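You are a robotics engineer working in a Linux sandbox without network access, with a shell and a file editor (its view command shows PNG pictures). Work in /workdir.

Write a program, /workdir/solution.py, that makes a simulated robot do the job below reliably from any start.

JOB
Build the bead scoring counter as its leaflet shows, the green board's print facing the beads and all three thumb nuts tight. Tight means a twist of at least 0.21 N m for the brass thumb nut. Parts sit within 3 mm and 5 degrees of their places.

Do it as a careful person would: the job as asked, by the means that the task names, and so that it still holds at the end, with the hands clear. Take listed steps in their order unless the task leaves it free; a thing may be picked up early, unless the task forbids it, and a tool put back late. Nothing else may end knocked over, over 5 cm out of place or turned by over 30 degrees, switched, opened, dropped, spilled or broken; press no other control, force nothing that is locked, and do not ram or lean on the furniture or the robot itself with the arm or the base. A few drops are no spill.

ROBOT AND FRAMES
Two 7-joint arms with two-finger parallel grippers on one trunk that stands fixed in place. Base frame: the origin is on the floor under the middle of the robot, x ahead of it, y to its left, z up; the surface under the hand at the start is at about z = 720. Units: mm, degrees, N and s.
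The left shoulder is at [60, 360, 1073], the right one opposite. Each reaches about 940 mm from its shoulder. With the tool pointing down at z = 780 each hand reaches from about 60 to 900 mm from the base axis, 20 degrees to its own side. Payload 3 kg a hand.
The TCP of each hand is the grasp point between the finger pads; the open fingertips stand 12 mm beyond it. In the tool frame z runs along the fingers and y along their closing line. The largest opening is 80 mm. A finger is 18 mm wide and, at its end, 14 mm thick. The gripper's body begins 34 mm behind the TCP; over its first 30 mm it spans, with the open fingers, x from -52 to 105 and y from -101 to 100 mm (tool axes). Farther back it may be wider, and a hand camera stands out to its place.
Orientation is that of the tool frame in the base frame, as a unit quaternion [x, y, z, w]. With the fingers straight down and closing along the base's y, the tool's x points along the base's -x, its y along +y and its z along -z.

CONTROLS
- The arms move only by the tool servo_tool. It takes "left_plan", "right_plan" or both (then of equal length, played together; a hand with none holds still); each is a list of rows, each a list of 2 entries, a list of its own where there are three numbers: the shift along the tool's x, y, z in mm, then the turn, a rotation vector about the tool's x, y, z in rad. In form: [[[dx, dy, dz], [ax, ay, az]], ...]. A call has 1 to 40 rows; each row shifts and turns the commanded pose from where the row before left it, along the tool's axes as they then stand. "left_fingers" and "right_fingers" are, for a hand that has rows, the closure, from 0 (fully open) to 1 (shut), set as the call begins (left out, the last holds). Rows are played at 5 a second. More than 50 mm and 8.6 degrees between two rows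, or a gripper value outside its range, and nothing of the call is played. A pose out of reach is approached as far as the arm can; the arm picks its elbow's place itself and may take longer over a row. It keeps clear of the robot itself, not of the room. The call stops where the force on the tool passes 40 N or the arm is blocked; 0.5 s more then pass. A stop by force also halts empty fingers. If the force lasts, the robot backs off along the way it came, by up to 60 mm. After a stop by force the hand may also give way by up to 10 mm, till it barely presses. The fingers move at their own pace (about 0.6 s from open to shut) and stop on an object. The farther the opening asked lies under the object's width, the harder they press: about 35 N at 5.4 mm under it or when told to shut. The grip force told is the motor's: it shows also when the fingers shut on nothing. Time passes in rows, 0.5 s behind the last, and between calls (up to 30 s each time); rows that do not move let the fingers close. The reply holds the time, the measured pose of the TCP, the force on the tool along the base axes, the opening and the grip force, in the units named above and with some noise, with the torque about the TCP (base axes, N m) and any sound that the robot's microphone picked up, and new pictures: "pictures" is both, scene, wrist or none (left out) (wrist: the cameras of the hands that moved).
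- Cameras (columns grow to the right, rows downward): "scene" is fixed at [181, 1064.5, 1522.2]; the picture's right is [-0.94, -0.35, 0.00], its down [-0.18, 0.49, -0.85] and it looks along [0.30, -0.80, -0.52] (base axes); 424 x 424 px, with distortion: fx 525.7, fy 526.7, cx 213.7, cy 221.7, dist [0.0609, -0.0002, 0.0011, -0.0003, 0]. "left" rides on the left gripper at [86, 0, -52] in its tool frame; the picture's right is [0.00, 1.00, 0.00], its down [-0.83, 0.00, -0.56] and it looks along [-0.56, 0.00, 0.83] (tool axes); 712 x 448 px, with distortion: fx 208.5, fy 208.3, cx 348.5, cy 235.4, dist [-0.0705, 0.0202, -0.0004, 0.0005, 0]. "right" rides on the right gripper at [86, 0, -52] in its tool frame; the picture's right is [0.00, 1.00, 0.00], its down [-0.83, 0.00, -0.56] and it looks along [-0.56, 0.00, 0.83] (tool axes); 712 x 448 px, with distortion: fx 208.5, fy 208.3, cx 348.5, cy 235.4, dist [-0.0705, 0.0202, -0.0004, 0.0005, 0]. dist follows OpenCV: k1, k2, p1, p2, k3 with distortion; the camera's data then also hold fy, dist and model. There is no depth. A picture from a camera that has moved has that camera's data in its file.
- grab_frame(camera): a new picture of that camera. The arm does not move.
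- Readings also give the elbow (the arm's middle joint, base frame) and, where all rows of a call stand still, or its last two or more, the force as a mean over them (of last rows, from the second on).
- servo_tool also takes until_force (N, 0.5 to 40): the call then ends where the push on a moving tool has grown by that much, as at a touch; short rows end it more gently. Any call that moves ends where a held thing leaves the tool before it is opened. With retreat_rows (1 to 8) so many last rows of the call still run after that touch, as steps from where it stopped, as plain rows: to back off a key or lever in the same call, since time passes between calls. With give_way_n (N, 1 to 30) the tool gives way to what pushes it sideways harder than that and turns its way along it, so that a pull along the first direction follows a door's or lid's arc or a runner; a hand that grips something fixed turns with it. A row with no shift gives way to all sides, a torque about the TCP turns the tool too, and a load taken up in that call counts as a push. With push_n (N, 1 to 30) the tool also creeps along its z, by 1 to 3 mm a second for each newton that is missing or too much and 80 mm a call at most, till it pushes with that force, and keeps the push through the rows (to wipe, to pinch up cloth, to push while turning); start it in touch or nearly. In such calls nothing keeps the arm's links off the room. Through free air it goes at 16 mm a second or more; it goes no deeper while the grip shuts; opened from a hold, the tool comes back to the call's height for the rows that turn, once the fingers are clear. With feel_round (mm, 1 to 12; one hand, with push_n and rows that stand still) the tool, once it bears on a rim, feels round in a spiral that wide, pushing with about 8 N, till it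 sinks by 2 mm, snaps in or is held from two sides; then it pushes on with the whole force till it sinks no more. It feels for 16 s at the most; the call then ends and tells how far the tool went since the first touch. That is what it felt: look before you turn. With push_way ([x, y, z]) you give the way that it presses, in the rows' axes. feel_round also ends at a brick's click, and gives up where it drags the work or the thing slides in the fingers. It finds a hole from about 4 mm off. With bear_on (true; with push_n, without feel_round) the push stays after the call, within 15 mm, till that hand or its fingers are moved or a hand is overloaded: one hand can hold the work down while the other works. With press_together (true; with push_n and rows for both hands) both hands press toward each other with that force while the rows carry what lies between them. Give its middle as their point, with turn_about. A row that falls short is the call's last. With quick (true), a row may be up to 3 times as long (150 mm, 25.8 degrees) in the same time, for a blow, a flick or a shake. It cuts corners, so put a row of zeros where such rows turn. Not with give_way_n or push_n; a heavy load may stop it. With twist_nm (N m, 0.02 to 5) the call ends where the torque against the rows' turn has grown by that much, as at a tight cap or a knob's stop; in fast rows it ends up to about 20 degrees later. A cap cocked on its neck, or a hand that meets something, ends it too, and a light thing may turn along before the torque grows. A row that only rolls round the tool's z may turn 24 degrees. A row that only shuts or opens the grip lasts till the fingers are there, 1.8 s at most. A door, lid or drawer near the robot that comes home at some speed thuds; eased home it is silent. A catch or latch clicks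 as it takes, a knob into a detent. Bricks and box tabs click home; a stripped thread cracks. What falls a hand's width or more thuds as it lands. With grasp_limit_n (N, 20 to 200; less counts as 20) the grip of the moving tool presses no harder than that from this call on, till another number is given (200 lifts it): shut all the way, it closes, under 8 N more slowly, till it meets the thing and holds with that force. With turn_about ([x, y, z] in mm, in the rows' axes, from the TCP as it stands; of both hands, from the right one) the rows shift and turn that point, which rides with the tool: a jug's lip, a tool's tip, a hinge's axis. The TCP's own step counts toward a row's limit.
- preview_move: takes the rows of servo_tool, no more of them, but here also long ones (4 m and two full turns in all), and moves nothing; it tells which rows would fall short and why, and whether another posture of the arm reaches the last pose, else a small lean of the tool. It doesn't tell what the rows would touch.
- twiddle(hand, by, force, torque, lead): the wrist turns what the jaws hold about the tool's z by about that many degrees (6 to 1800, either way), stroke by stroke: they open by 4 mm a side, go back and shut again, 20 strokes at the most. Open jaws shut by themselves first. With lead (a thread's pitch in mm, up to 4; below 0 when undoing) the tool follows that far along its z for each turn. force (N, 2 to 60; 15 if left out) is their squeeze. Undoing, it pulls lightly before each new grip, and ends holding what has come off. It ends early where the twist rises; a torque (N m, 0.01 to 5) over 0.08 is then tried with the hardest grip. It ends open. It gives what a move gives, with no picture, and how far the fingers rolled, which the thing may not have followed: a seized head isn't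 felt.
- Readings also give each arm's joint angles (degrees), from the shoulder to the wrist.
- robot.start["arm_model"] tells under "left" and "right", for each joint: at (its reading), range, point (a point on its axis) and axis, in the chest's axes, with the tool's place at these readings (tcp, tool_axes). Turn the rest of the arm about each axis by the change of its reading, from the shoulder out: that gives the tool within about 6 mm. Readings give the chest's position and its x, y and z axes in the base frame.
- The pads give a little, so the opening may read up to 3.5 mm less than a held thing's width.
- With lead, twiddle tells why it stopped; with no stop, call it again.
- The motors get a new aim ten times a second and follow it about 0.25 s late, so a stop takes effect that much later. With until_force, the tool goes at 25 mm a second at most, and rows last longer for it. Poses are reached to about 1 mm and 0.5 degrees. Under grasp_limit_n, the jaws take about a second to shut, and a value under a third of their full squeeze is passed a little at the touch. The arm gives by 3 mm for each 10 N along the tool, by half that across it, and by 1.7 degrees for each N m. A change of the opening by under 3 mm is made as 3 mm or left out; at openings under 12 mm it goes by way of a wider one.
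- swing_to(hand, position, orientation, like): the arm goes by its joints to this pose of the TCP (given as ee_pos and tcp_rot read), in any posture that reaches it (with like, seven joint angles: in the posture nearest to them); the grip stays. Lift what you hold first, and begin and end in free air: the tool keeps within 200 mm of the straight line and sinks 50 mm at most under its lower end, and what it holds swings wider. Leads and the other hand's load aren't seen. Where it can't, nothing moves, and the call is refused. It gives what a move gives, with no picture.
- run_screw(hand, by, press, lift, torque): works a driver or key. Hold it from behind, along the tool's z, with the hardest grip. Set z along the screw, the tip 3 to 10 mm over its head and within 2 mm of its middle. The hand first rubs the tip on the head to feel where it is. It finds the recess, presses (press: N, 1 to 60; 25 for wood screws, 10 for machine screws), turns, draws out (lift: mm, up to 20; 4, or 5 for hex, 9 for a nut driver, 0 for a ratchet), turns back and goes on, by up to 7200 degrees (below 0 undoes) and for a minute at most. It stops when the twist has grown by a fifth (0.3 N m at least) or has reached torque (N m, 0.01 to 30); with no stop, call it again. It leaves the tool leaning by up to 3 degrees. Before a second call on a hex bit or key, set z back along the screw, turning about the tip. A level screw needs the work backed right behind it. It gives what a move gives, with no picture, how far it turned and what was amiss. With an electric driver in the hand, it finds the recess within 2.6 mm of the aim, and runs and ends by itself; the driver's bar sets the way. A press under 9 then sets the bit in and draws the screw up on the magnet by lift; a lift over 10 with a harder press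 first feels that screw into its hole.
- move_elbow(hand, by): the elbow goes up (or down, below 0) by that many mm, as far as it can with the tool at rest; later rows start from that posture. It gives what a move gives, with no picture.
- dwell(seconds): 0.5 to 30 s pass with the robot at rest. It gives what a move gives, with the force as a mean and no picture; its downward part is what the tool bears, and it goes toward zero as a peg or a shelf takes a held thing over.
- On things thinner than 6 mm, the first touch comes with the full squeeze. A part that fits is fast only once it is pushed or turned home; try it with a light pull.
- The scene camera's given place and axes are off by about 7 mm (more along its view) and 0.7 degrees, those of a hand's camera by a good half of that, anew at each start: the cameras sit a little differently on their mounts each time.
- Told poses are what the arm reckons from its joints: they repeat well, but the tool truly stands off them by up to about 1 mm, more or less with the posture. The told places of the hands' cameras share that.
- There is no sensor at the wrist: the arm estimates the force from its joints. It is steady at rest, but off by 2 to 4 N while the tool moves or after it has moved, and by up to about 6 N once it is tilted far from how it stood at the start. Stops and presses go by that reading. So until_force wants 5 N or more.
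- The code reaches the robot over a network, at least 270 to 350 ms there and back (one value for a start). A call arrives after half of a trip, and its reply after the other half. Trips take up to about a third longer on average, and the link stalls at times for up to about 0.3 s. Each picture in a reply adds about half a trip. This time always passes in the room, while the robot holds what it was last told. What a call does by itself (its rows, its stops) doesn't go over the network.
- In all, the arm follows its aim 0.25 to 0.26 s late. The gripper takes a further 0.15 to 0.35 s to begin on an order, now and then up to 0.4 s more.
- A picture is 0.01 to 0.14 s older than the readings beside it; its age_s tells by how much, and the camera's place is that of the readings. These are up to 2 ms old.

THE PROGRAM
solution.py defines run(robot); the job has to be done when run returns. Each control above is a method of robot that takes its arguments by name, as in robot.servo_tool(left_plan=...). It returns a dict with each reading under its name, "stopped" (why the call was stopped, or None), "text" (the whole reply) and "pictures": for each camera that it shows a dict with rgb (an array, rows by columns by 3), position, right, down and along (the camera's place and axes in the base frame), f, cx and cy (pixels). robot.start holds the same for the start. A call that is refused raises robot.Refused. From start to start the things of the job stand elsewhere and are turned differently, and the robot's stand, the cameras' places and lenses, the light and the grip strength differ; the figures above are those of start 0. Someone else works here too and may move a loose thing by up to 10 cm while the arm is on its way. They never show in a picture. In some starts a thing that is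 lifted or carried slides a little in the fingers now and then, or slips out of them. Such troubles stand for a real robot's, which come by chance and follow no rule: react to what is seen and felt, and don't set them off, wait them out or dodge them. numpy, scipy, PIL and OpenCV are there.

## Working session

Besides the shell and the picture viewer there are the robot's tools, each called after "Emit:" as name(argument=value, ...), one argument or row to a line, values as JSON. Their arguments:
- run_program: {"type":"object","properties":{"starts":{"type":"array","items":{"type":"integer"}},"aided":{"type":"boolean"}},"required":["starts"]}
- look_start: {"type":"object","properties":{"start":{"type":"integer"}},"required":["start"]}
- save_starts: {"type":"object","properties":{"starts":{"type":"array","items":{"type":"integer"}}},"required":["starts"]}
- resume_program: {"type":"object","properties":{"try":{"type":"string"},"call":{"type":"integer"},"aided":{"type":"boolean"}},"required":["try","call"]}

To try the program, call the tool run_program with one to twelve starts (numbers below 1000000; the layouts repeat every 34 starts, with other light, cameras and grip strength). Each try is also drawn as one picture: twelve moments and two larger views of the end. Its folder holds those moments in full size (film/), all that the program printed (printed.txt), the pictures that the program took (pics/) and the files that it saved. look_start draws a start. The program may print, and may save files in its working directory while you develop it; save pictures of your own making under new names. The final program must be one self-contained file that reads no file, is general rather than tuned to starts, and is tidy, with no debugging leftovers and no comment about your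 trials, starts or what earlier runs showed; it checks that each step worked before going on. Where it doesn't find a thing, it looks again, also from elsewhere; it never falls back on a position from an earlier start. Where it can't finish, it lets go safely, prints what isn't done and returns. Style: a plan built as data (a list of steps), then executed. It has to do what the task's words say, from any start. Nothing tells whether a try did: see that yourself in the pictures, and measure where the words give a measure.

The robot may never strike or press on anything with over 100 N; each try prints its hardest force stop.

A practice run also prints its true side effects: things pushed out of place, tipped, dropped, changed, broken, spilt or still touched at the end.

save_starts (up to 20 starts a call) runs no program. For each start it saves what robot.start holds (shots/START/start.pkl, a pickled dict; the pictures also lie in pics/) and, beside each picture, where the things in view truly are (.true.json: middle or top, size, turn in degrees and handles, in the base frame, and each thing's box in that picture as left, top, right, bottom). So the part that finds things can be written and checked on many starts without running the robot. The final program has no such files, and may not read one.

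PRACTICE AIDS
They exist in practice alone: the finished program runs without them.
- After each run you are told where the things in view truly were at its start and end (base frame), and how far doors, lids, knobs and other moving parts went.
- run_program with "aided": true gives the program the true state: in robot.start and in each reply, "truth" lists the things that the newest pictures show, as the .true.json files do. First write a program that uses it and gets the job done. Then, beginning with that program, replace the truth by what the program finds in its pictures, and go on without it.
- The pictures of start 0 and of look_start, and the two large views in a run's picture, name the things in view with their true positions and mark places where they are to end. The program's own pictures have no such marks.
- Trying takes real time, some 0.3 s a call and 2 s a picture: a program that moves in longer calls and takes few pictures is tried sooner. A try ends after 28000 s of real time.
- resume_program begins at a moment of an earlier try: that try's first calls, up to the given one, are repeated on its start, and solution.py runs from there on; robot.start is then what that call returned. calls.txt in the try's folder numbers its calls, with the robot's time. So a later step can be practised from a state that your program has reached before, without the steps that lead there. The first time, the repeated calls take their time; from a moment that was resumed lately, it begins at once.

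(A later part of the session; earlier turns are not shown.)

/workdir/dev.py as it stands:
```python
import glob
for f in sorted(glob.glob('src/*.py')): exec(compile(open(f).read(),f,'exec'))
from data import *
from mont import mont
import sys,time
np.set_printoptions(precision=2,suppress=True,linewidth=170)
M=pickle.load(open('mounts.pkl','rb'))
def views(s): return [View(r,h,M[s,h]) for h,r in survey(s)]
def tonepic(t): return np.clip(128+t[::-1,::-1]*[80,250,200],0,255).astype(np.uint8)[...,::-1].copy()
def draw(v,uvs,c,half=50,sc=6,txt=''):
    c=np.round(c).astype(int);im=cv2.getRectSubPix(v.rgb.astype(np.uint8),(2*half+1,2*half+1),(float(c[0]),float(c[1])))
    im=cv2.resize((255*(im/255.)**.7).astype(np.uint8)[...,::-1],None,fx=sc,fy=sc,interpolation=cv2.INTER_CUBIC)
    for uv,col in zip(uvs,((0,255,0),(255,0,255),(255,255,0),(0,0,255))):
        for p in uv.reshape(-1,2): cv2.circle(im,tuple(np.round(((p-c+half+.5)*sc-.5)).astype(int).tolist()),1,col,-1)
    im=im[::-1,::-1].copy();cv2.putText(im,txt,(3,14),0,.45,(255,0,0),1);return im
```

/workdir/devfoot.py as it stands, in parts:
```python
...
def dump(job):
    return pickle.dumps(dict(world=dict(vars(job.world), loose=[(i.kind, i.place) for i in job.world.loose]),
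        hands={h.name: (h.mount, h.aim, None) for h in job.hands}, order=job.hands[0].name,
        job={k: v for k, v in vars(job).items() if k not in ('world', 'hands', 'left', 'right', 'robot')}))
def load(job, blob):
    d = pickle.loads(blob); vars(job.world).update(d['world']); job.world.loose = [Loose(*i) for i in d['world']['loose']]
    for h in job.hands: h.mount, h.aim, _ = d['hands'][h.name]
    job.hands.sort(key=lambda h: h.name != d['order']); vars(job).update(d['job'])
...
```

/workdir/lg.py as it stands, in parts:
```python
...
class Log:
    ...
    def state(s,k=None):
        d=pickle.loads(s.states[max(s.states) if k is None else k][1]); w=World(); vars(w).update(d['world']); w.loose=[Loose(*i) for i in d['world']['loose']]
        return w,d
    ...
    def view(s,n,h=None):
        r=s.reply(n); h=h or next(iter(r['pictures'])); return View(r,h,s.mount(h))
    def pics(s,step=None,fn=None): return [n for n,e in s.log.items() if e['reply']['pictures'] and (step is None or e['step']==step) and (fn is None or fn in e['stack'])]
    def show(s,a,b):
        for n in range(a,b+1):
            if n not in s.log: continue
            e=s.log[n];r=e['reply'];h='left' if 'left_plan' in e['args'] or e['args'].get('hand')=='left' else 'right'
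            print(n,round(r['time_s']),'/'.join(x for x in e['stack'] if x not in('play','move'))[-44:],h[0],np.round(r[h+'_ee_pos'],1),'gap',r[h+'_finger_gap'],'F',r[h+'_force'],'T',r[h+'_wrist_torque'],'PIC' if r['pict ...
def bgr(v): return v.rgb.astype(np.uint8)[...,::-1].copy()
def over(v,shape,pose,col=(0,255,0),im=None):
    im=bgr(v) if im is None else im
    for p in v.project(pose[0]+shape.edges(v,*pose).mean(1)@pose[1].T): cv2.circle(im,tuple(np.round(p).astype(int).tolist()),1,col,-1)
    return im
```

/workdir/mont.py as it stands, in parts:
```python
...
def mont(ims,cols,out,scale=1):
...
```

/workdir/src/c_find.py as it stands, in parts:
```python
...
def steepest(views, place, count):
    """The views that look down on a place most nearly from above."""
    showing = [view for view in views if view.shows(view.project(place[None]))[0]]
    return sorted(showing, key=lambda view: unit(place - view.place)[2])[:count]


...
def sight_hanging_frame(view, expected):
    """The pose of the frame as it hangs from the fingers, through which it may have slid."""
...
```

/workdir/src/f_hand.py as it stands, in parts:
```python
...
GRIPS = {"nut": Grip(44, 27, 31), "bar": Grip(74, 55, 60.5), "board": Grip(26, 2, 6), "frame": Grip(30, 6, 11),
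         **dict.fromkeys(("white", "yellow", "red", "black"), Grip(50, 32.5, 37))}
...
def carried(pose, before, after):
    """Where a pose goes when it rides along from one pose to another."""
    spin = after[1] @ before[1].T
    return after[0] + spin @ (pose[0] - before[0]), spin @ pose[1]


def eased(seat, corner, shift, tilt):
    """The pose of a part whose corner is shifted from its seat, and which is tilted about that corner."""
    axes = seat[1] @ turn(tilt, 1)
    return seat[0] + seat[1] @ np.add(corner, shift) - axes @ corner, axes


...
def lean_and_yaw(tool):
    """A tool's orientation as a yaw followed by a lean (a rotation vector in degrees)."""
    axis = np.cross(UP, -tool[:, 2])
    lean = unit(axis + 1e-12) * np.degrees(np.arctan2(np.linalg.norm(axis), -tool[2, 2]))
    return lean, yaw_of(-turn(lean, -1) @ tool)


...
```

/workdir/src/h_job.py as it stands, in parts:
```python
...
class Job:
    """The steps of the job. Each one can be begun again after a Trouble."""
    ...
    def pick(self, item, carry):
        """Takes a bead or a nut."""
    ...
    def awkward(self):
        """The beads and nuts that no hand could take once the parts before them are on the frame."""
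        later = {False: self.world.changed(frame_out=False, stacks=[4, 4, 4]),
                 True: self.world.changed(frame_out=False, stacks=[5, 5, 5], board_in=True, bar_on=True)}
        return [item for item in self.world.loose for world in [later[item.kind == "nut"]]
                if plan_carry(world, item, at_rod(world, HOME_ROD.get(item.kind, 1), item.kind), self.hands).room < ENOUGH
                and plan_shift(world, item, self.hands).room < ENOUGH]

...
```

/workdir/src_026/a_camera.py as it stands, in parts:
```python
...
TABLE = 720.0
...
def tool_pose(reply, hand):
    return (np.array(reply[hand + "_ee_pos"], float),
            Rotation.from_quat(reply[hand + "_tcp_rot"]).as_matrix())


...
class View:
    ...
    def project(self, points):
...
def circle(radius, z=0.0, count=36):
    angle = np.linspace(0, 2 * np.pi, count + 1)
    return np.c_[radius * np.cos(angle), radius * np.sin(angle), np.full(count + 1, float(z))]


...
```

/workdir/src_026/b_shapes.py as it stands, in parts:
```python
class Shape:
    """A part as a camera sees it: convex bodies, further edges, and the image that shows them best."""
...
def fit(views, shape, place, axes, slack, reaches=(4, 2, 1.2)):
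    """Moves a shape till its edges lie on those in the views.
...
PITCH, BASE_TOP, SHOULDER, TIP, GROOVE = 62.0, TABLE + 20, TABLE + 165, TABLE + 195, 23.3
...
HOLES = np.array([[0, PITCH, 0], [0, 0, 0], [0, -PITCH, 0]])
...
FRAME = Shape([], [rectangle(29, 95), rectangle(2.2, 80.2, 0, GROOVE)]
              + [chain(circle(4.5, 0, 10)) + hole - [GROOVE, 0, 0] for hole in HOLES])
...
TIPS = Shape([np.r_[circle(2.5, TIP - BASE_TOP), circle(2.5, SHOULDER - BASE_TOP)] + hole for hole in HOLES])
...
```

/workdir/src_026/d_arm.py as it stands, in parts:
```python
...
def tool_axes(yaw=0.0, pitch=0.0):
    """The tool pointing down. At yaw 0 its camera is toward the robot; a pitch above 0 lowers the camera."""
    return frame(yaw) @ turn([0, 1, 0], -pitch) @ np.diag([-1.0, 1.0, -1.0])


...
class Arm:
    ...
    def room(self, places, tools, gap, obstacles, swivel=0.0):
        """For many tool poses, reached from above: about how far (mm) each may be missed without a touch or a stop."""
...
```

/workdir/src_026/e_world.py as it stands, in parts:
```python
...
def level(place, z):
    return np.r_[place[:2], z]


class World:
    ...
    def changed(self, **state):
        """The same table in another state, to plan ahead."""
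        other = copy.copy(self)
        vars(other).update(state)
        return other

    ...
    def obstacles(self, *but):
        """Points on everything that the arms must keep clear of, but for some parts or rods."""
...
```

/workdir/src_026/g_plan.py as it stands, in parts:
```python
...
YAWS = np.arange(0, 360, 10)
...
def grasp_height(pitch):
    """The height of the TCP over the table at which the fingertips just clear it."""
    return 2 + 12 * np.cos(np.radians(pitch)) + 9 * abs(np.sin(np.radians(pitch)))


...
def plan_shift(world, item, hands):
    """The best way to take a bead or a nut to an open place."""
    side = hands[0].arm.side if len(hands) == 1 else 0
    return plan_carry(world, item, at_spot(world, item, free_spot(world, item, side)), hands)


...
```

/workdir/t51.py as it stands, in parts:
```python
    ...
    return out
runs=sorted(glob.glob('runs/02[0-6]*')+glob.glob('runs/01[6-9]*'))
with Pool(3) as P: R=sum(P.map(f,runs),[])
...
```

```bash
cd /workdir && cat > t50.py <<'E'
from lg import *
L=Log('027_start62')
L.show(18,40)
print([ (n,'/'.join(e['stack'][:3])) for n,e in L.log.items() if 40<n<110 and e['stack'][:3]!=L.log[n-1]['stack'][:3]])
L=Log('027_start61')
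for n,e in L.log.items():
    if e['stack'][0]=='recover' and L.log[n-1]['stack'][0]!='recover' and e['step']==8: L.show(n-6,n+8);m=n-1
ims=[bgr(L.view(m))]
L=Log('027_start57');w=L.state()[0];print(w.leaflet)
vs=[L.view(k) for k in L.pics(fn='take_stock')[-22:]]
p=np.array([806,-74,737.])
for v in steepest(vs,p,3):
    im=bgr(v);cv2.circle(im,tuple(v.project(p).astype(int).tolist()),25,(0,255,0));ims.append(im)
mont(ims,2,'v/a.png',1)
E
python t50.py
```

```text
18 90 _awkward/bring_into_open/take_frame/use/park r [ 378.9 -519.8 1019.3] gap 79.9 F [0.4, -1.0, -0.4] T [0.13, 0.0, 0.19]  
19 98 lear_awkward/bring_into_open/take_frame/view l [602.1 -37.6 933. ] gap 29.7 F [0.9, -1.6, 2.3] T [0.25, 0.1, 0.01] PIC 
20 102 r_awkward/bring_into_open/take_frame/descend l [601.2 -37.  883.8] gap 29.7 F [0.6, 0.3, 0.7] T [-0.06, 0.08, 0.03]  
21 104 lear_awkward/bring_into_open/take_frame/grip l [601.  -37.5 883.5] gap 8.6 F [0.6, -0.7, 1.4] T [-0.11, 0.13, -0.01]  
22 107 clear_awkward/bring_into_open/take_frame l [601.1 -36.6 904.7] gap 8.6 F [1.3, -2.3, -3.2] T [0.25, 0.15, -0.09]  
23 114 clear_awkward/bring_into_open/take_frame l [ 380.   520.8 1019.3] gap 8.6 F [2.2, -1.5, -2.5] T [0.12, 0.13, -0.09]  
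24 120 clear_awkward/bring_into_open/pick/view r [770.7   5.9 985. ] gap 50.0 F [-1.0, -1.2, 1.2] T [-0.09, -0.11, -0.02] PIC 
25 122 lear_awkward/bring_into_open/pick/lift_elbow r [769.9   5.9 984.8] gap 50.0 F [-0.3, -0.7, 0.3] T [-0.03, -0.19, 0.12]  
26 124 clear_awkward/bring_into_open/pick/view r [771.    5.4 789.9] gap 50.0 F [-0.2, -0.4, 2.4] T [-0.06, -0.03, 0.1] PIC 
27 127 clear_awkward/bring_into_open/pick/descend r [772.3   5.2 736.1] gap 50.0 F [-1.6, -1.5, 2.4] T [0.24, -0.29, 0.15]  
28 129 clear_awkward/bring_into_open/pick/grip r [772.1   4.6 735.7] gap 35.1 F [-1.8, -1.4, 2.8] T [0.3, -0.29, 0.06]  
29 132 clear_awkward/bring_into_open/set_down r [712.9  -3.1 984.9] gap 25.1 F [-0.4, -1.1, 0.7] T [0.14, 0.06, 0.27]  stopped in row 12 (right hand): the held thing lef
30 134 recover/withdraw r [713.3  -2.8 984.7] gap 0.0 F [-0.9, -1.3, 0.7] T [0.11, -0.06, 0.25]  
31 135 recover/withdraw r [713.3  -2.8 984.6] gap 25.9 F [-0.9, -1.3, 0.7] T [0.14, -0.05, 0.26]  
32 136 recover/withdraw r [713.3  -2.8 984.7] gap 25.9 F [-0.8, -1.2, 0.7] T [0.13, -0.05, 0.27]  
33 137 recover/withdraw r [713.3  -2.8 984.7] gap 25.9 F [-0.9, -1.2, 0.7] T [0.12, -0.05, 0.26]  
34 139 recover/withdraw l [ 380.2  520.4 1018.9] gap 8.6 F [0.4, -0.4, -2.6] T [0.05, 0.04, 0.0]  
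35 140 recover/withdraw l [ 380.2  520.4 1018.9] gap 8.6 F [0.4, -0.4, -2.6] T [0.04, 0.04, 0.0]  
36 141 recover/withdraw l [ 380.2  520.4 1018.9] gap 8.6 F [0.4, -0.4, -2.6] T [0.05, 0.04, -0.01]  
37 143 recover/take_stock/look_round/view r [ 499.4 -220.4 1020.3] gap 79.9 F [0.3, -1.0, 0.1] T [0.17, -0.15, 0.26] PIC 
38 146 recover/take_stock/look_round/view r [ 729.7 -220.8  999.5] gap 79.9 F [0.6, -0.5, -0.4] T [0.01, -0.07, 0.1] PIC 
39 149 recover/take_stock/look_round/view r [ 690.1 -100.5  989.7] gap 79.9 F [0.3, -1.1, 1.2] T [-0.08, 0.11, 0.06] PIC 
40 154 recover/take_stock/look_round/view r [ 690.  -100.3  989.6] gap 79.9 F [0.7, -1.1, 1.2] T [0.13, 0.02, 0.18] PIC 
[(44, 'clear_awkward/bring_into_open/return_frame'), (53, 'recover/withdraw/move'), (57, 'recover/withdraw/lift_elbow'), (58, 'recover/withdraw/move'), (62, 'thread_bead/fetch/pick'), (66, 'thread_bead/put_over_tips/move'), (67, 'thread_bead/put_over_tips/view'), (68, 'thread_bead/put_over_tips/move'), (70, 'thread_bead/release/move'), (71, 'thread_bead/shows_bead/<genexpr>'), (73, 'recover/withdraw/move'), (81, 'recover/take_stock/look_round'), (97, 'thread_bead/fetch/pick'), (102, 'thread_bead/put_over_tips/move'), (103, 'thread_bead/put_over_tips/view'), (104, 'thread_bead/put_over_tips/move'), (106, 'thread_bead/release/move'), (107, 'thread_bead/shows_bead/<genexpr>'), (109, 'recover/withdraw/move')]
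218 720 thread_bead/fetch/pick/view l [562.7 255.9 983.9] gap 49.9 F [-0.4, 1.1, -0.7] T [-0.09, -0.09, -0.01] PIC 
219 723 thread_bead/fetch/pick/view l [561.6 256.  788. ] gap 49.9 F [-0.8, 0.2, 0.0] T [0.1, -0.05, 0.06] PIC 
220 727 thread_bead/fetch/pick/descend l [562.7 255.6 732.9] gap 49.9 F [-0.5, 0.4, 1.0] T [0.0, 0.01, 0.11]  
221 728 thread_bead/fetch/pick/grip l [562.8 255.9 732.9] gap 35.0 F [-0.4, 0.1, 1.0] T [0.02, -0.01, 0.13]  
222 733 thread_bead/put_over_tips l [651.4  13.7 985.1] gap 34.3 F [-1.3, 1.5, -0.5] T [-0.14, -0.07, 0.05]  
223 735 thread_bead/put_over_tips/view l [650.6  13.2 938.7] gap 34.3 F [0.0, 0.9, -0.1] T [-0.12, 0.01, 0.13] PIC 
224 737 recover/withdraw l [650.6  13.2 938.8] gap 34.3 F [-0.1, 0.8, 0.0] T [-0.09, 0.01, 0.12]  
225 739 recover/withdraw l [650.8  13.7 968.5] gap 33.9 F [-0.7, -0.2, -1.8] T [0.05, -0.04, 0.11]  
226 740 recover/withdraw l [650.9  13.5 984.9] gap 33.9 F [-0.7, 1.0, -0.2] T [-0.13, -0.04, 0.05]  
227 741 recover/withdraw r [ 380.5 -519.6 1020.5] gap 44.2 F [-0.1, -0.1, 0.2] T [0.09, 0.18, 0.09]  
228 742 recover/withdraw r [ 380.5 -519.6 1020.5] gap 44.2 F [0.0, 0.0, 0.1] T [0.07, 0.18, 0.09]  
229 743 recover/withdraw r [ 380.5 -519.6 1020.5] gap 44.2 F [-0.1, 0.0, 0.2] T [0.08, 0.17, 0.09]  
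230 744 recover/withdraw r [ 380.5 -519.6 1020.5] gap 44.2 F [0.1, 0.1, 0.2] T [0.07, 0.19, 0.08]  
231 748 recover/set_down l [563.2 256.9 985.3] gap 33.9 F [-1.0, 0.2, -1.0] T [0.03, -0.17, 0.02]  
232 751 recover/set_down l [563.7 257.  757.8] gap 33.9 F [-1.1, 1.5, 0.6] T [-0.22, -0.13, 0.18]  
(array([834.06,  24.11, 722.  ]), array([[ 1.  ,  0.04,  0.  ],
       [-0.04,  1.  ,  0.  ],
       [ 0.  ,  0.  ,  1.  ]]))
```

View /workdir/v/a.png

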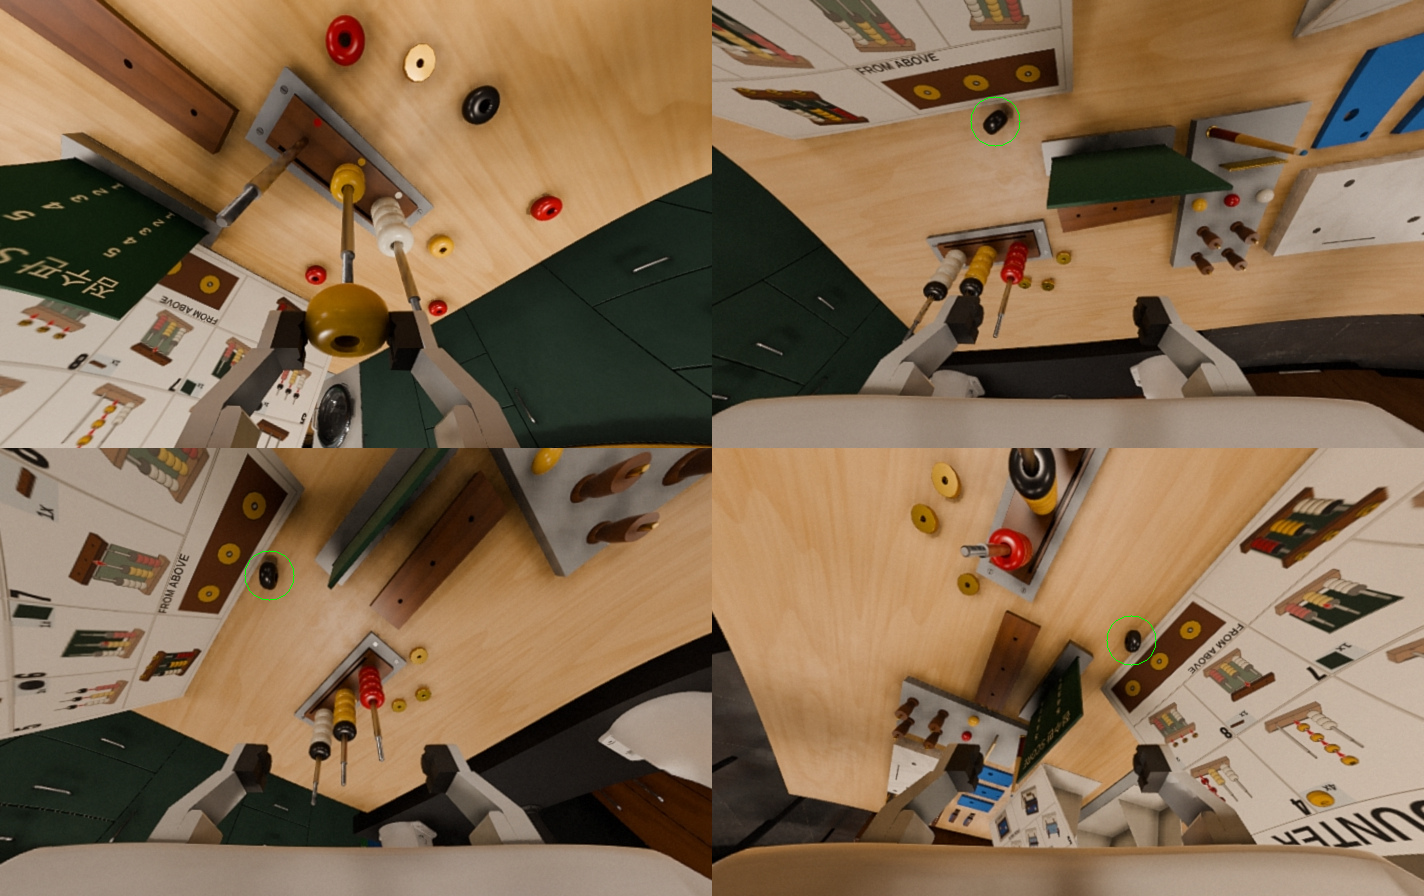

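View /workdir/runs/027_start62/film.png

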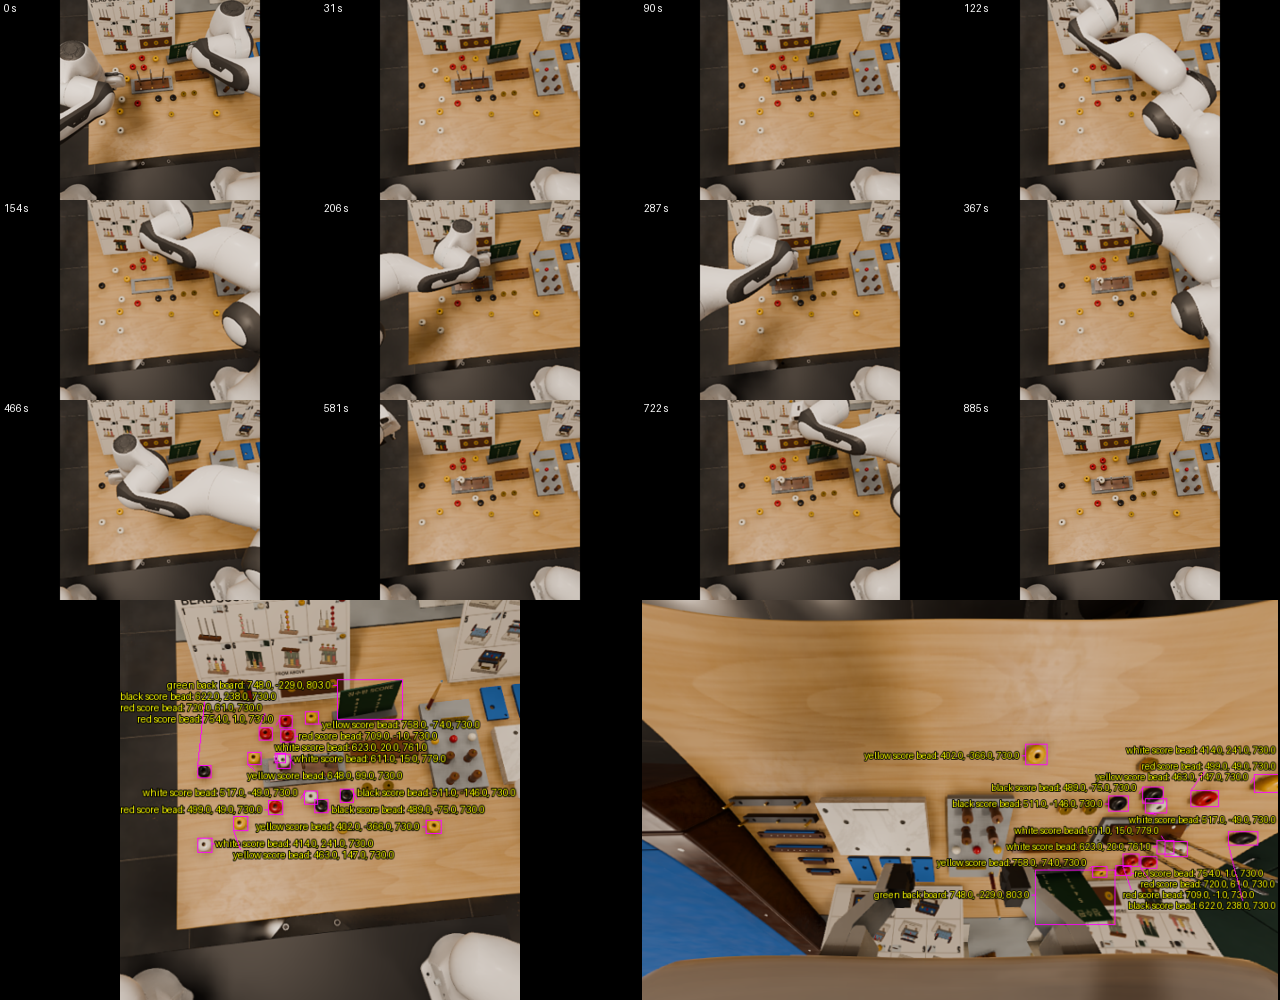

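```bash
cd /workdir && cat > t50.py <<'E'
from lg import *
L=Log('027_start62')
L.show(44,56);w=L.state(1)[0];print(w.base)
print(L.log[52]['reply']['text'][:400])
ims=[]
for n in (19,45,67,71):
    v=L.view(n);im=bgr(v);cv2.putText(im,str(n),(10,30),0,1,(0,255,255),2);ims.append(im)
v=L.view(45);ex=carried(w.base,tool_pose(L.log[21]['reply'],'left'),(v.tcp,v.tool));p=sight_hanging_frame(v,ex);print(ex[0],p[0],Rotation.from_matrix(p[1]).as_rotvec(True))
over(v,FRAME,p,im=ims[1])
mont(ims,2,'v/a.png',1)
E
python t50.py
```

```text
44 184 wkward/bring_into_open/return_frame/use/park r [ 379.8 -520.2 1019.7] gap 79.9 F [-0.5, 0.4, 1.4] T [0.0, -0.02, 0.1]  
45 186 g_into_open/return_frame/use/park/lift_elbow r [ 380.4 -520.3 1020.1] gap 79.9 F [-0.4, 0.3, 0.9] T [0.04, -0.27, 0.15]  
46 192 clear_awkward/bring_into_open/return_frame l [603.2 -35.6 983.1] gap 8.6 F [2.1, -0.5, -2.7] T [-0.04, 0.2, 0.03]  
47 195 ar_awkward/bring_into_open/return_frame/view l [602.6 -36.1 927. ] gap 8.6 F [-0.4, -0.7, -4.3] T [0.08, -0.09, 0.04] PIC 
48 196 clear_awkward/bring_into_open/return_frame l [601.8 -36.6 904.5] gap 8.6 F [-0.4, -2.0, -1.1] T [0.12, -0.02, 0.05]  
49 199 awkward/bring_into_open/return_frame/ease_in l [612.4 -36.2 904.3] gap 8.6 F [1.9, 0.9, -4.0] T [-0.11, 0.09, -0.06]  
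50 201 awkward/bring_into_open/return_frame/ease_in l [612.2 -35.8 895.5] gap 8.6 F [0.5, 1.1, -3.6] T [-0.11, 0.07, 0.06]  
51 202 awkward/bring_into_open/return_frame/ease_in l [616.4 -31.4 895.6] gap 8.6 F [-0.8, -1.6, -4.1] T [-0.22, 0.02, -0.1]  
52 204 awkward/bring_into_open/return_frame/ease_in l [613.6 -31.8 894.7] gap 0.0 F [-0.4, -0.7, -1.0] T [0.14, 0.08, -0.05]  stopped in row 3 (left hand): the held thing left 
53 205 recover/withdraw l [613.9 -31.4 894.7] gap 0.0 F [-0.6, -0.8, -0.6] T [0.15, -0.02, -0.08]  
54 206 recover/withdraw l [613.9 -31.4 894.7] gap 25.9 F [-0.6, -0.8, -0.6] T [0.15, -0.02, -0.08]  
55 208 recover/withdraw l [613.4 -32.  925.3] gap 25.9 F [1.6, -0.7, 0.8] T [0.1, 0.22, -0.1]  
56 210 recover/withdraw l [613.7 -31.5 984.5] gap 25.9 F [-0.4, 0.5, 1.9] T [-0.05, -0.02, -0.11]  
(array([600.11, -37.6 , 740.  ]), array([[ 1., -0.,  0.],
       [ 0.,  1., -0.],
       [-0.,  0.,  1.]]))
time_s: 203.5
left_ee_pos: [613.6, -31.8, 894.7]
left_tcp_rot: [-0.004, 0.999, -0.008, -0.035]
left_force: [-0.4, -0.7, -1.0]
left_wrist_torque: [0.14, 0.08, -0.05]
left_finger_gap: 0.0
left_gripper_force: 27.5
left_joint angles: [10.0, 39.4, 29.6, 93.2, -18.6, 55.6, 45.8]
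left_elbow: [305.1, 274.9, 1270.9]
right_ee_pos: [379.9, -520.3, 1020.0]
right_tcp_rot: [0.001, 1.0, 0.001, 0.0]
right_force: Traceback (most recent call last):
  File "/workdir/t50.py", line 7, in <module>
    v=L.view(n);im=bgr(v);cv2.putText(im,str(n),(10,30),0,1,(0,255,255),2);ims.append(im)
  File "/workdir/lg.py", line 14, in view
    r=s.reply(n); h=h or next(iter(r['pictures'])); return View(r,h,s.mount(h))
                         ~~~~^^^^^^^^^^^^^^^^^^^^^
StopIteration
```

View /workdir/v/a.png

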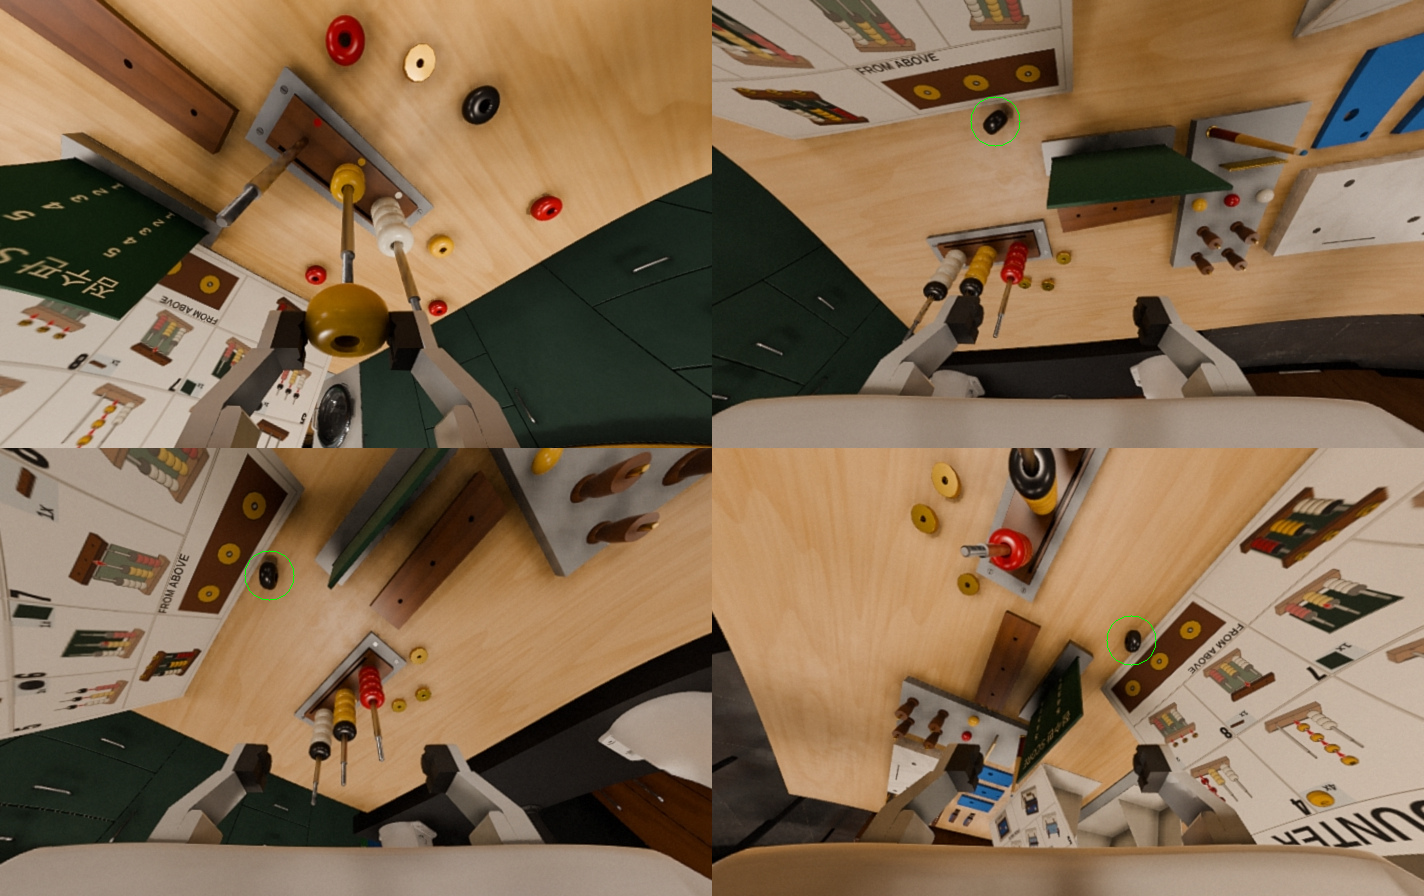

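```bash
cd /workdir && cat > t54.py <<'E'
from lg import *
from multiprocessing import Pool
import types
W={}
for run in sorted(glob.glob('runs/02[0-7]*')+glob.glob('runs/01[6-9]*')):
    try: L=Log(run[5:]);w,d=L.state(1)
    except Exception: continue
    if len(w.loose)==18: W[int(run.split('start')[1].split('_')[0])%34]=(run[5:],w,L.start)
pickle.dump(W,open('worlds.pkl','wb'))
print(sorted(W))
def mk(k):
    run,w,start=W[k];job=Job(types.SimpleNamespace(start=start));job.world=w;return job
def f(k):
    job=mk(k);w=job.world;out=[]
    for it in job.awkward():
        c=plan_shift(w,it,job.hands);c2=max((plan_shift(w.changed(frame_out=True),it,[h]) for h in job.hands),key=lambda c:c.worth)
        out.append(f'{it.kind} {it.place[:2].round()} rel{(it.place-w.base[0])[:2].round()} room {c.room:.1f} {c.hand and c.hand.name} {c.pick and np.round(np.linalg.norm(lean_and_yaw(c.pick[1])[0]))} {c.pick and np.round(lean_and_yaw(c.pick[1])[1])} free {c2.room:.1f}')
    return k,W[k][0],out
with Pool(3) as P:
    for k,r,out in P.imap(f,sorted(W)):
        for o in out: print(k,r,o)
E
time python t54.py
```

```text
[0, 1, 2, 3, 4, 5, 6, 7, 8, 9, 11, 13, 14, 15, 16, 17, 18, 19, 20, 21, 22, 23, 24, 25, 26, 27, 28, 29, 30]
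0 024_start34 white [750.   0.] rel[100. -12.] room 12.9 left 25.0 60.0 free 20.0
0 024_start34 nut [808. -57.] rel[158. -69.] room 0.2 right 10.0 80.0 free 20.0
7 020_start7 yellow [848. -50.] rel[149. -63.] room -2.7 right 50.0 -110.0 free 6.0
7 020_start7 nut [790. -23.] rel[ 91. -36.] room -2.7 left 50.0 90.0 free 20.0
9 024_start43 white [841. -99.] rel[191. -12.] room -2.0 right 15.0 50.0 free 20.0
13 026_start47 red [770. -20.] rel[170. -32.] room 3.2 right 0.0 10.0 free 18.6
16 020_start16 white [ 782. -108.] rel[ 82. -69.] room 3.9 right 20.0 -60.0 free 20.0
16 020_start16 yellow [862. -41.] rel[162.  -3.] room -2.7 right 50.0 -120.0 free 18.9
18 026_start52 white [844.  33.] rel[193.  71.] room -2.7 left 45.0 120.0 free 12.3
19 026_start53 yellow [ 835. -101.] rel[185.  37.] room 0.2 right 10.0 50.0 free 17.2
19 026_start53 red [811. -32.] rel[161. 105.] room 6.4 right 10.0 60.0 free 17.2
22 027_start56 white [828.  31.] rel[178.  19.] room -2.7 left 50.0 100.0 free 9.7
22 027_start56 nut [766. -17.] rel[117. -29.] room 8.2 right 20.0 -60.0 free 20.0
24 024_start58 red [ 820. -101.] rel[170. -62.] room 3.8 right 5.0 60.0 free 19.8
26 027_start60 white [781.  25.] rel[180.  13.] room 6.5 left 0.0 0.0 free 20.0
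26 027_start60 yellow [665. -37.] rel[ 65. -49.] room 5.4 left 20.0 170.0 free 19.6
27 027_start61 black [837.  -2.] rel[187. -13.] room -2.7 left 50.0 110.0 free 18.9
27 027_start61 black [726.  32.] rel[76. 20.] room 5.2 left 20.0 40.0 free 20.0
27 027_start61 yellow [ 773. -111.] rel[ 124. -123.] room 6.6 right 20.0 10.0 free 17.4
28 027_start62 red [770.   5.] rel[170.  43.] room 4.5 left 0.0 0.0 free 17.7
real	4m20.889s
user	8m34.924s
sys	0m0.739s
```

```bash
cd /workdir && cat > t55.py <<'E'
from lg import *
from multiprocessing import Pool
import types
W=pickle.load(open('worlds.pkl','rb'))
cases=[(0,808,-57),(7,848,-50),(7,790,-23),(9,841,-99),(13,770,-20),(16,782,-108),(16,862,-41),(18,844,33),(19,835,-101),(19,811,-32),(22,828,31),(24,820,-101),(26,781,25),(26,665,-37),(27,837,-2),(27,726,32),(27,773,-111),(28,770,5)]
def f(c):
    k,x,y=c;run,w,start=W[k];job=Job(types.SimpleNamespace(start=start))
    it=min(w.loose,key=lambda i:np.hypot(i.place[0]-x,i.place[1]-y));ob=w.obstacles(it);out=[]
    for hand in job.hands:
        row=[]
        for sw in (-80,-60,-40,-20,0,20,40,60,80):
            best=(-99,)
            for pitch in (0,10,-10,20,-20,-30,-40,-50,-60):
                tools=np.array([tool_axes(y,pitch) for y in YAWS]);pl=np.tile(level(it.place,TABLE+grasp_height(pitch)),(len(tools),1))
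                r=hand.arm.room(pl,tools,GRIPS[it.kind].opening,ob,sw)
                best=max(best,(round(float(r.max()),1),pitch,int(YAWS[r.argmax()])))
            row.append(f'{sw}:{best[0]:.0f}({best[1]},{best[2]})' if best[0]>2 else '.')
        out.append(hand.name[0]+' '+' '.join(row))
    return c,it.kind,out
with Pool(3) as P:
    for c,kind,out in P.imap(f,cases): print(c,kind,*out,sep='\n    ')
E
time python t55.py
```

```text
(0, 808, -57)
    nut
    l . . . . . . . . .
    r . -60:2(-20,250) . . . 20:4(-30,210) 40:4(-40,220) 60:4(-40,220) .
(7, 848, -50)
    yellow
    l . . . . . . . . .
    r . . . . . . . . .
(7, 790, -23)
    nut
    l . . . . . . . . .
    r . . . . . . . . .
(9, 841, -99)
    white
    l . . . . . . . . .
    r . . . . . . . . .
(13, 770, -20)
    red
    l . . . . . . . . .
    r . -60:4(0,30) -40:7(0,30) -20:6(0,30) 0:3(0,30) 20:4(0,30) 40:3(0,30) . .
(16, 782, -108)
    white
    l . . . . . . . . .
    r -80:4(-20,300) -60:4(-20,300) -40:4(-20,300) -20:4(-20,300) 0:4(-20,300) 20:4(-20,300) 40:4(-20,300) 60:4(-20,300) .
(16, 862, -41)
    yellow
    l . . . . . . . . .
    r . . . . . . . . .
(18, 844, 33)
    white
    l . . . . . . . 60:3(-30,150) .
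    r . . . . . . . . .
(19, 835, -101)
    yellow
    l . . . . . . . . .
    r . -60:7(10,350) . . . . . . .
(19, 811, -32)
    red
    l . -60:10(-40,120) -40:8(-40,110) -20:8(-40,110) 0:7(-40,100) 20:8(-30,140) 40:11(-20,150) 60:10(-30,130) .
    r . -60:8(-20,260) -40:8(-20,260) -20:6(-40,140) 0:8(-40,140) 20:8(-40,140) 40:8(-40,140) 60:8(-40,140) .
(22, 828, 31)
    white
    l . . . . . . . . .
    r . . . . . . . . .
(24, 820, -101)
    red
    l . . . . . . . . .
    r . -60:8(10,60) -40:8(10,60) -20:7(10,60) 0:3(-40,240) . . 60:4(-30,230) .
(26, 781, 25)
    white
    l . -60:2(10,320) -40:2(10,320) -20:4(0,30) 0:7(0,30) 20:4(0,30) . . .
    r . . . . . . . . .
(26, 665, -37)
    yellow
    l . . -40:5(20,170) -20:5(20,170) 0:5(20,170) 20:5(20,170) 40:5(20,170) 60:4(20,170) .
    r -80:5(20,170) -60:5(20,170) -40:5(20,170) -20:5(20,170) 0:5(20,170) 20:5(20,170) 40:5(20,170) 60:5(20,170) 80:5(20,170)
(27, 837, -2)
    black
    l . . . . . . . . .
    r . . . . . . . . .
(27, 726, 32)
    black
    l -80:5(-20,40) -60:5(-20,40) -40:5(-20,40) -20:5(-20,40) 0:5(-20,40) 20:5(-20,40) 40:5(-30,40) 60:5(-30,40) .
    r . . . . . . . . .
(27, 773, -111)
    yellow
    l . . . . . . . . .
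    r . . . . 0:7(20,10) 20:10(10,20) 40:15(10,0) 60:15(10,0) 80:5(0,0)
(28, 770, 5)
    red
    l . . . -20:3(0,330) 0:5(0,330) 20:5(0,330) 40:2(-30,160) 60:2(-30,160) .
    r . . . . . . . . .
real	0m37.505s
user	1m10.581s
sys	0m0.199s
```

```bash
cd /workdir
cp -r src src_027 && grep -n "frame_out\|holder(\|free_hands\|best_shift\|plan_shift\|free_spot" src/*.py && cat > t56.py <<'E'
from lg import *
import time
L=Log('027_start62');w=L.state(1)[0]
ns=L.pics(fn='take_stock');print(ns)
vs=[L.view(n) for n in ns if 80<n<97]
RODS_=[np.r_[circle(4,0,12), circle(4,SHOULDER-BASE_TOP,12)]+h for h in HOLES]
WHOLE=Shape(RODS_+TIPS.bodies,FRAME.lines)
seat=(np.array([603,-34,740.]),np.eye(3))
V=steepest(vs,seat[0]-[40,0,0],3)
t=time.time();R=[]
for tilt,dx,dy in itertools.product((-18,-12,-6,0,6,12,18),(-12,0,12),(-10,10)):
    s=eased(seat,(29*np.sign(tilt),0,-20),(dx,dy,0),(0,tilt,0))
    p,a,sh=fit(V,WHOLE,*s,[10,10,5,3,5,6],(10,6,3,1.5,1.2));R.append((sh,p,Rotation.from_matrix(a).as_rotvec(True),tilt,dx,dy,a))
R.sort(key=lambda r:-r[0]);print(time.time()-t)
for r in R[:12]: print(*r[:6])
mont([over(v,WHOLE,(R[0][1],R[0][6])) for v in V]+[bgr(V[0])],2,'v/a.png',1)
E
python t56.py
```

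```text
src/e_world.py:29:        self.board_in = self.bar_on = self.frame_out = False
src/e_world.py:60:                for k, count in enumerate(self.stacks) if count and not self.frame_out]
src/e_world.py:90:        if not self.frame_out:
src/g_plan.py:80:def free_spot(world, item, side=0):
src/g_plan.py:98:def plan_shift(world, item, hands):
src/g_plan.py:101:    return plan_carry(world, item, at_spot(world, item, free_spot(world, item, side)), hands)
src/g_plan.py:104:def best_shift(world, items, teams):
src/g_plan.py:109:        return max(((plan_shift(world, item, hands), item) for item in items for hands in teams),
src/h_job.py:36:    def holder(self, kind):
src/h_job.py:39:    def free_hands(self):
src/h_job.py:51:        for hand in self.free_hands():
src/h_job.py:150:        put = at_spot(self.world, nut, free_spot(self.world, nut, taker.arm.side))(taker, 0)[0]
src/h_job.py:181:        later = {False: self.world.changed(frame_out=False, stacks=[4, 4, 4]),
src/h_job.py:182:                 True: self.world.changed(frame_out=False, stacks=[5, 5, 5], board_in=True, bar_on=True)}
src/h_job.py:185:                and plan_shift(world, item, self.hands).room < ENOUGH]
src/h_job.py:194:            holder, hands = self.holder("frame"), self.free_hands()
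src/h_job.py:195:            carry, item = best_shift(world, items, [hands])
src/h_job.py:197:                freed = best_shift(world.changed(frame_out=True), items, [[hand] for hand in hands])[0]
src/h_job.py:208:        if self.holder("frame"):
src/h_job.py:209:            self.return_frame(self.holder("frame"))
src/h_job.py:222:        world.frame_out = True
src/h_job.py:241:        world.frame_out = False
src/h_job.py:287:        if self.holder("frame"):
src/h_job.py:288:            self.return_frame(self.holder("frame"))
src/h_job.py:349:        hand = self.use(self.holder("board") or self.take_board())
[37, 38, 39, 40, 41, 42, 43, 81, 82, 83, 84, 85, 86, 87, 90, 91, 92, 93, 94, 95, 96, 117, 118, 119, 120, 121, 122, 123, 126, 127, 128, 129, 130, 131, 132, 133, 134, 135, 136, 139, 140, 141, 142, 165, 166, 167, 168, 169, 170, 171, 174, 175, 176, 177, 178, 179, 180, 181, 182, 183, 184, 187, 188, 189, 190, 204, 205, 206, 207, 208, 209, 210, 213, 214, 215, 216, 217, 218, 219, 220, 221, 222, 223, 226, 227, 228, 229, 243, 244, 245, 246, 247, 248, 249, 252, 253, 254, 255, 256, 257, 258, 259, 260, 261, 262, 265, 266, 267, 268]
2.333002805709839
0.6327959895133972 [597.91 -36.97 745.4 ] [  0.02 -12.08  -0.03] -18 12 -10
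0.6300429701805115 [597.88 -37.   745.44] [  0.01 -12.07  -0.06] -12 0 -10
0.6286989450454712 [597.87 -37.   745.43] [  0.01 -12.07  -0.06] -6 -12 -10
0.47311997413635254 [597.99 -37.35 745.43] [  1.39 -14.23  -0.21] -12 -12 -10
0.3960916996002197 [598.44 -37.1  743.81] [  0.51 -18.18  -0.22] -18 0 -10
0.3735802173614502 [597.69 -36.62 745.18] [ -2.05 -17.03  -0.56] -18 0 10
0.36841443181037903 [597.89 -35.88 744.77] [ -2.44 -13.74  -0.38] -12 -12 10
0.3683789372444153 [597.67 -36.6  745.63] [ -2.23 -10.12  -0.01] -6 -12 10
0.34929847717285156 [597.33 -37.07 746.36] [ 1.81 -5.66 -0.21] -6 0 -10
0.33158138394355774 [597.25 -37.03 746.38] [ 1.64 -4.56 -0.26] 0 -12 -10
0.3170296847820282 [597.66 -36.56 745.95] [-3.3  -6.81 -0.29] -6 0 10
0.31525659561157227 [597.82 -27.71 745.88] [  0.8  -11.53  -0.19] -12 0 10
```

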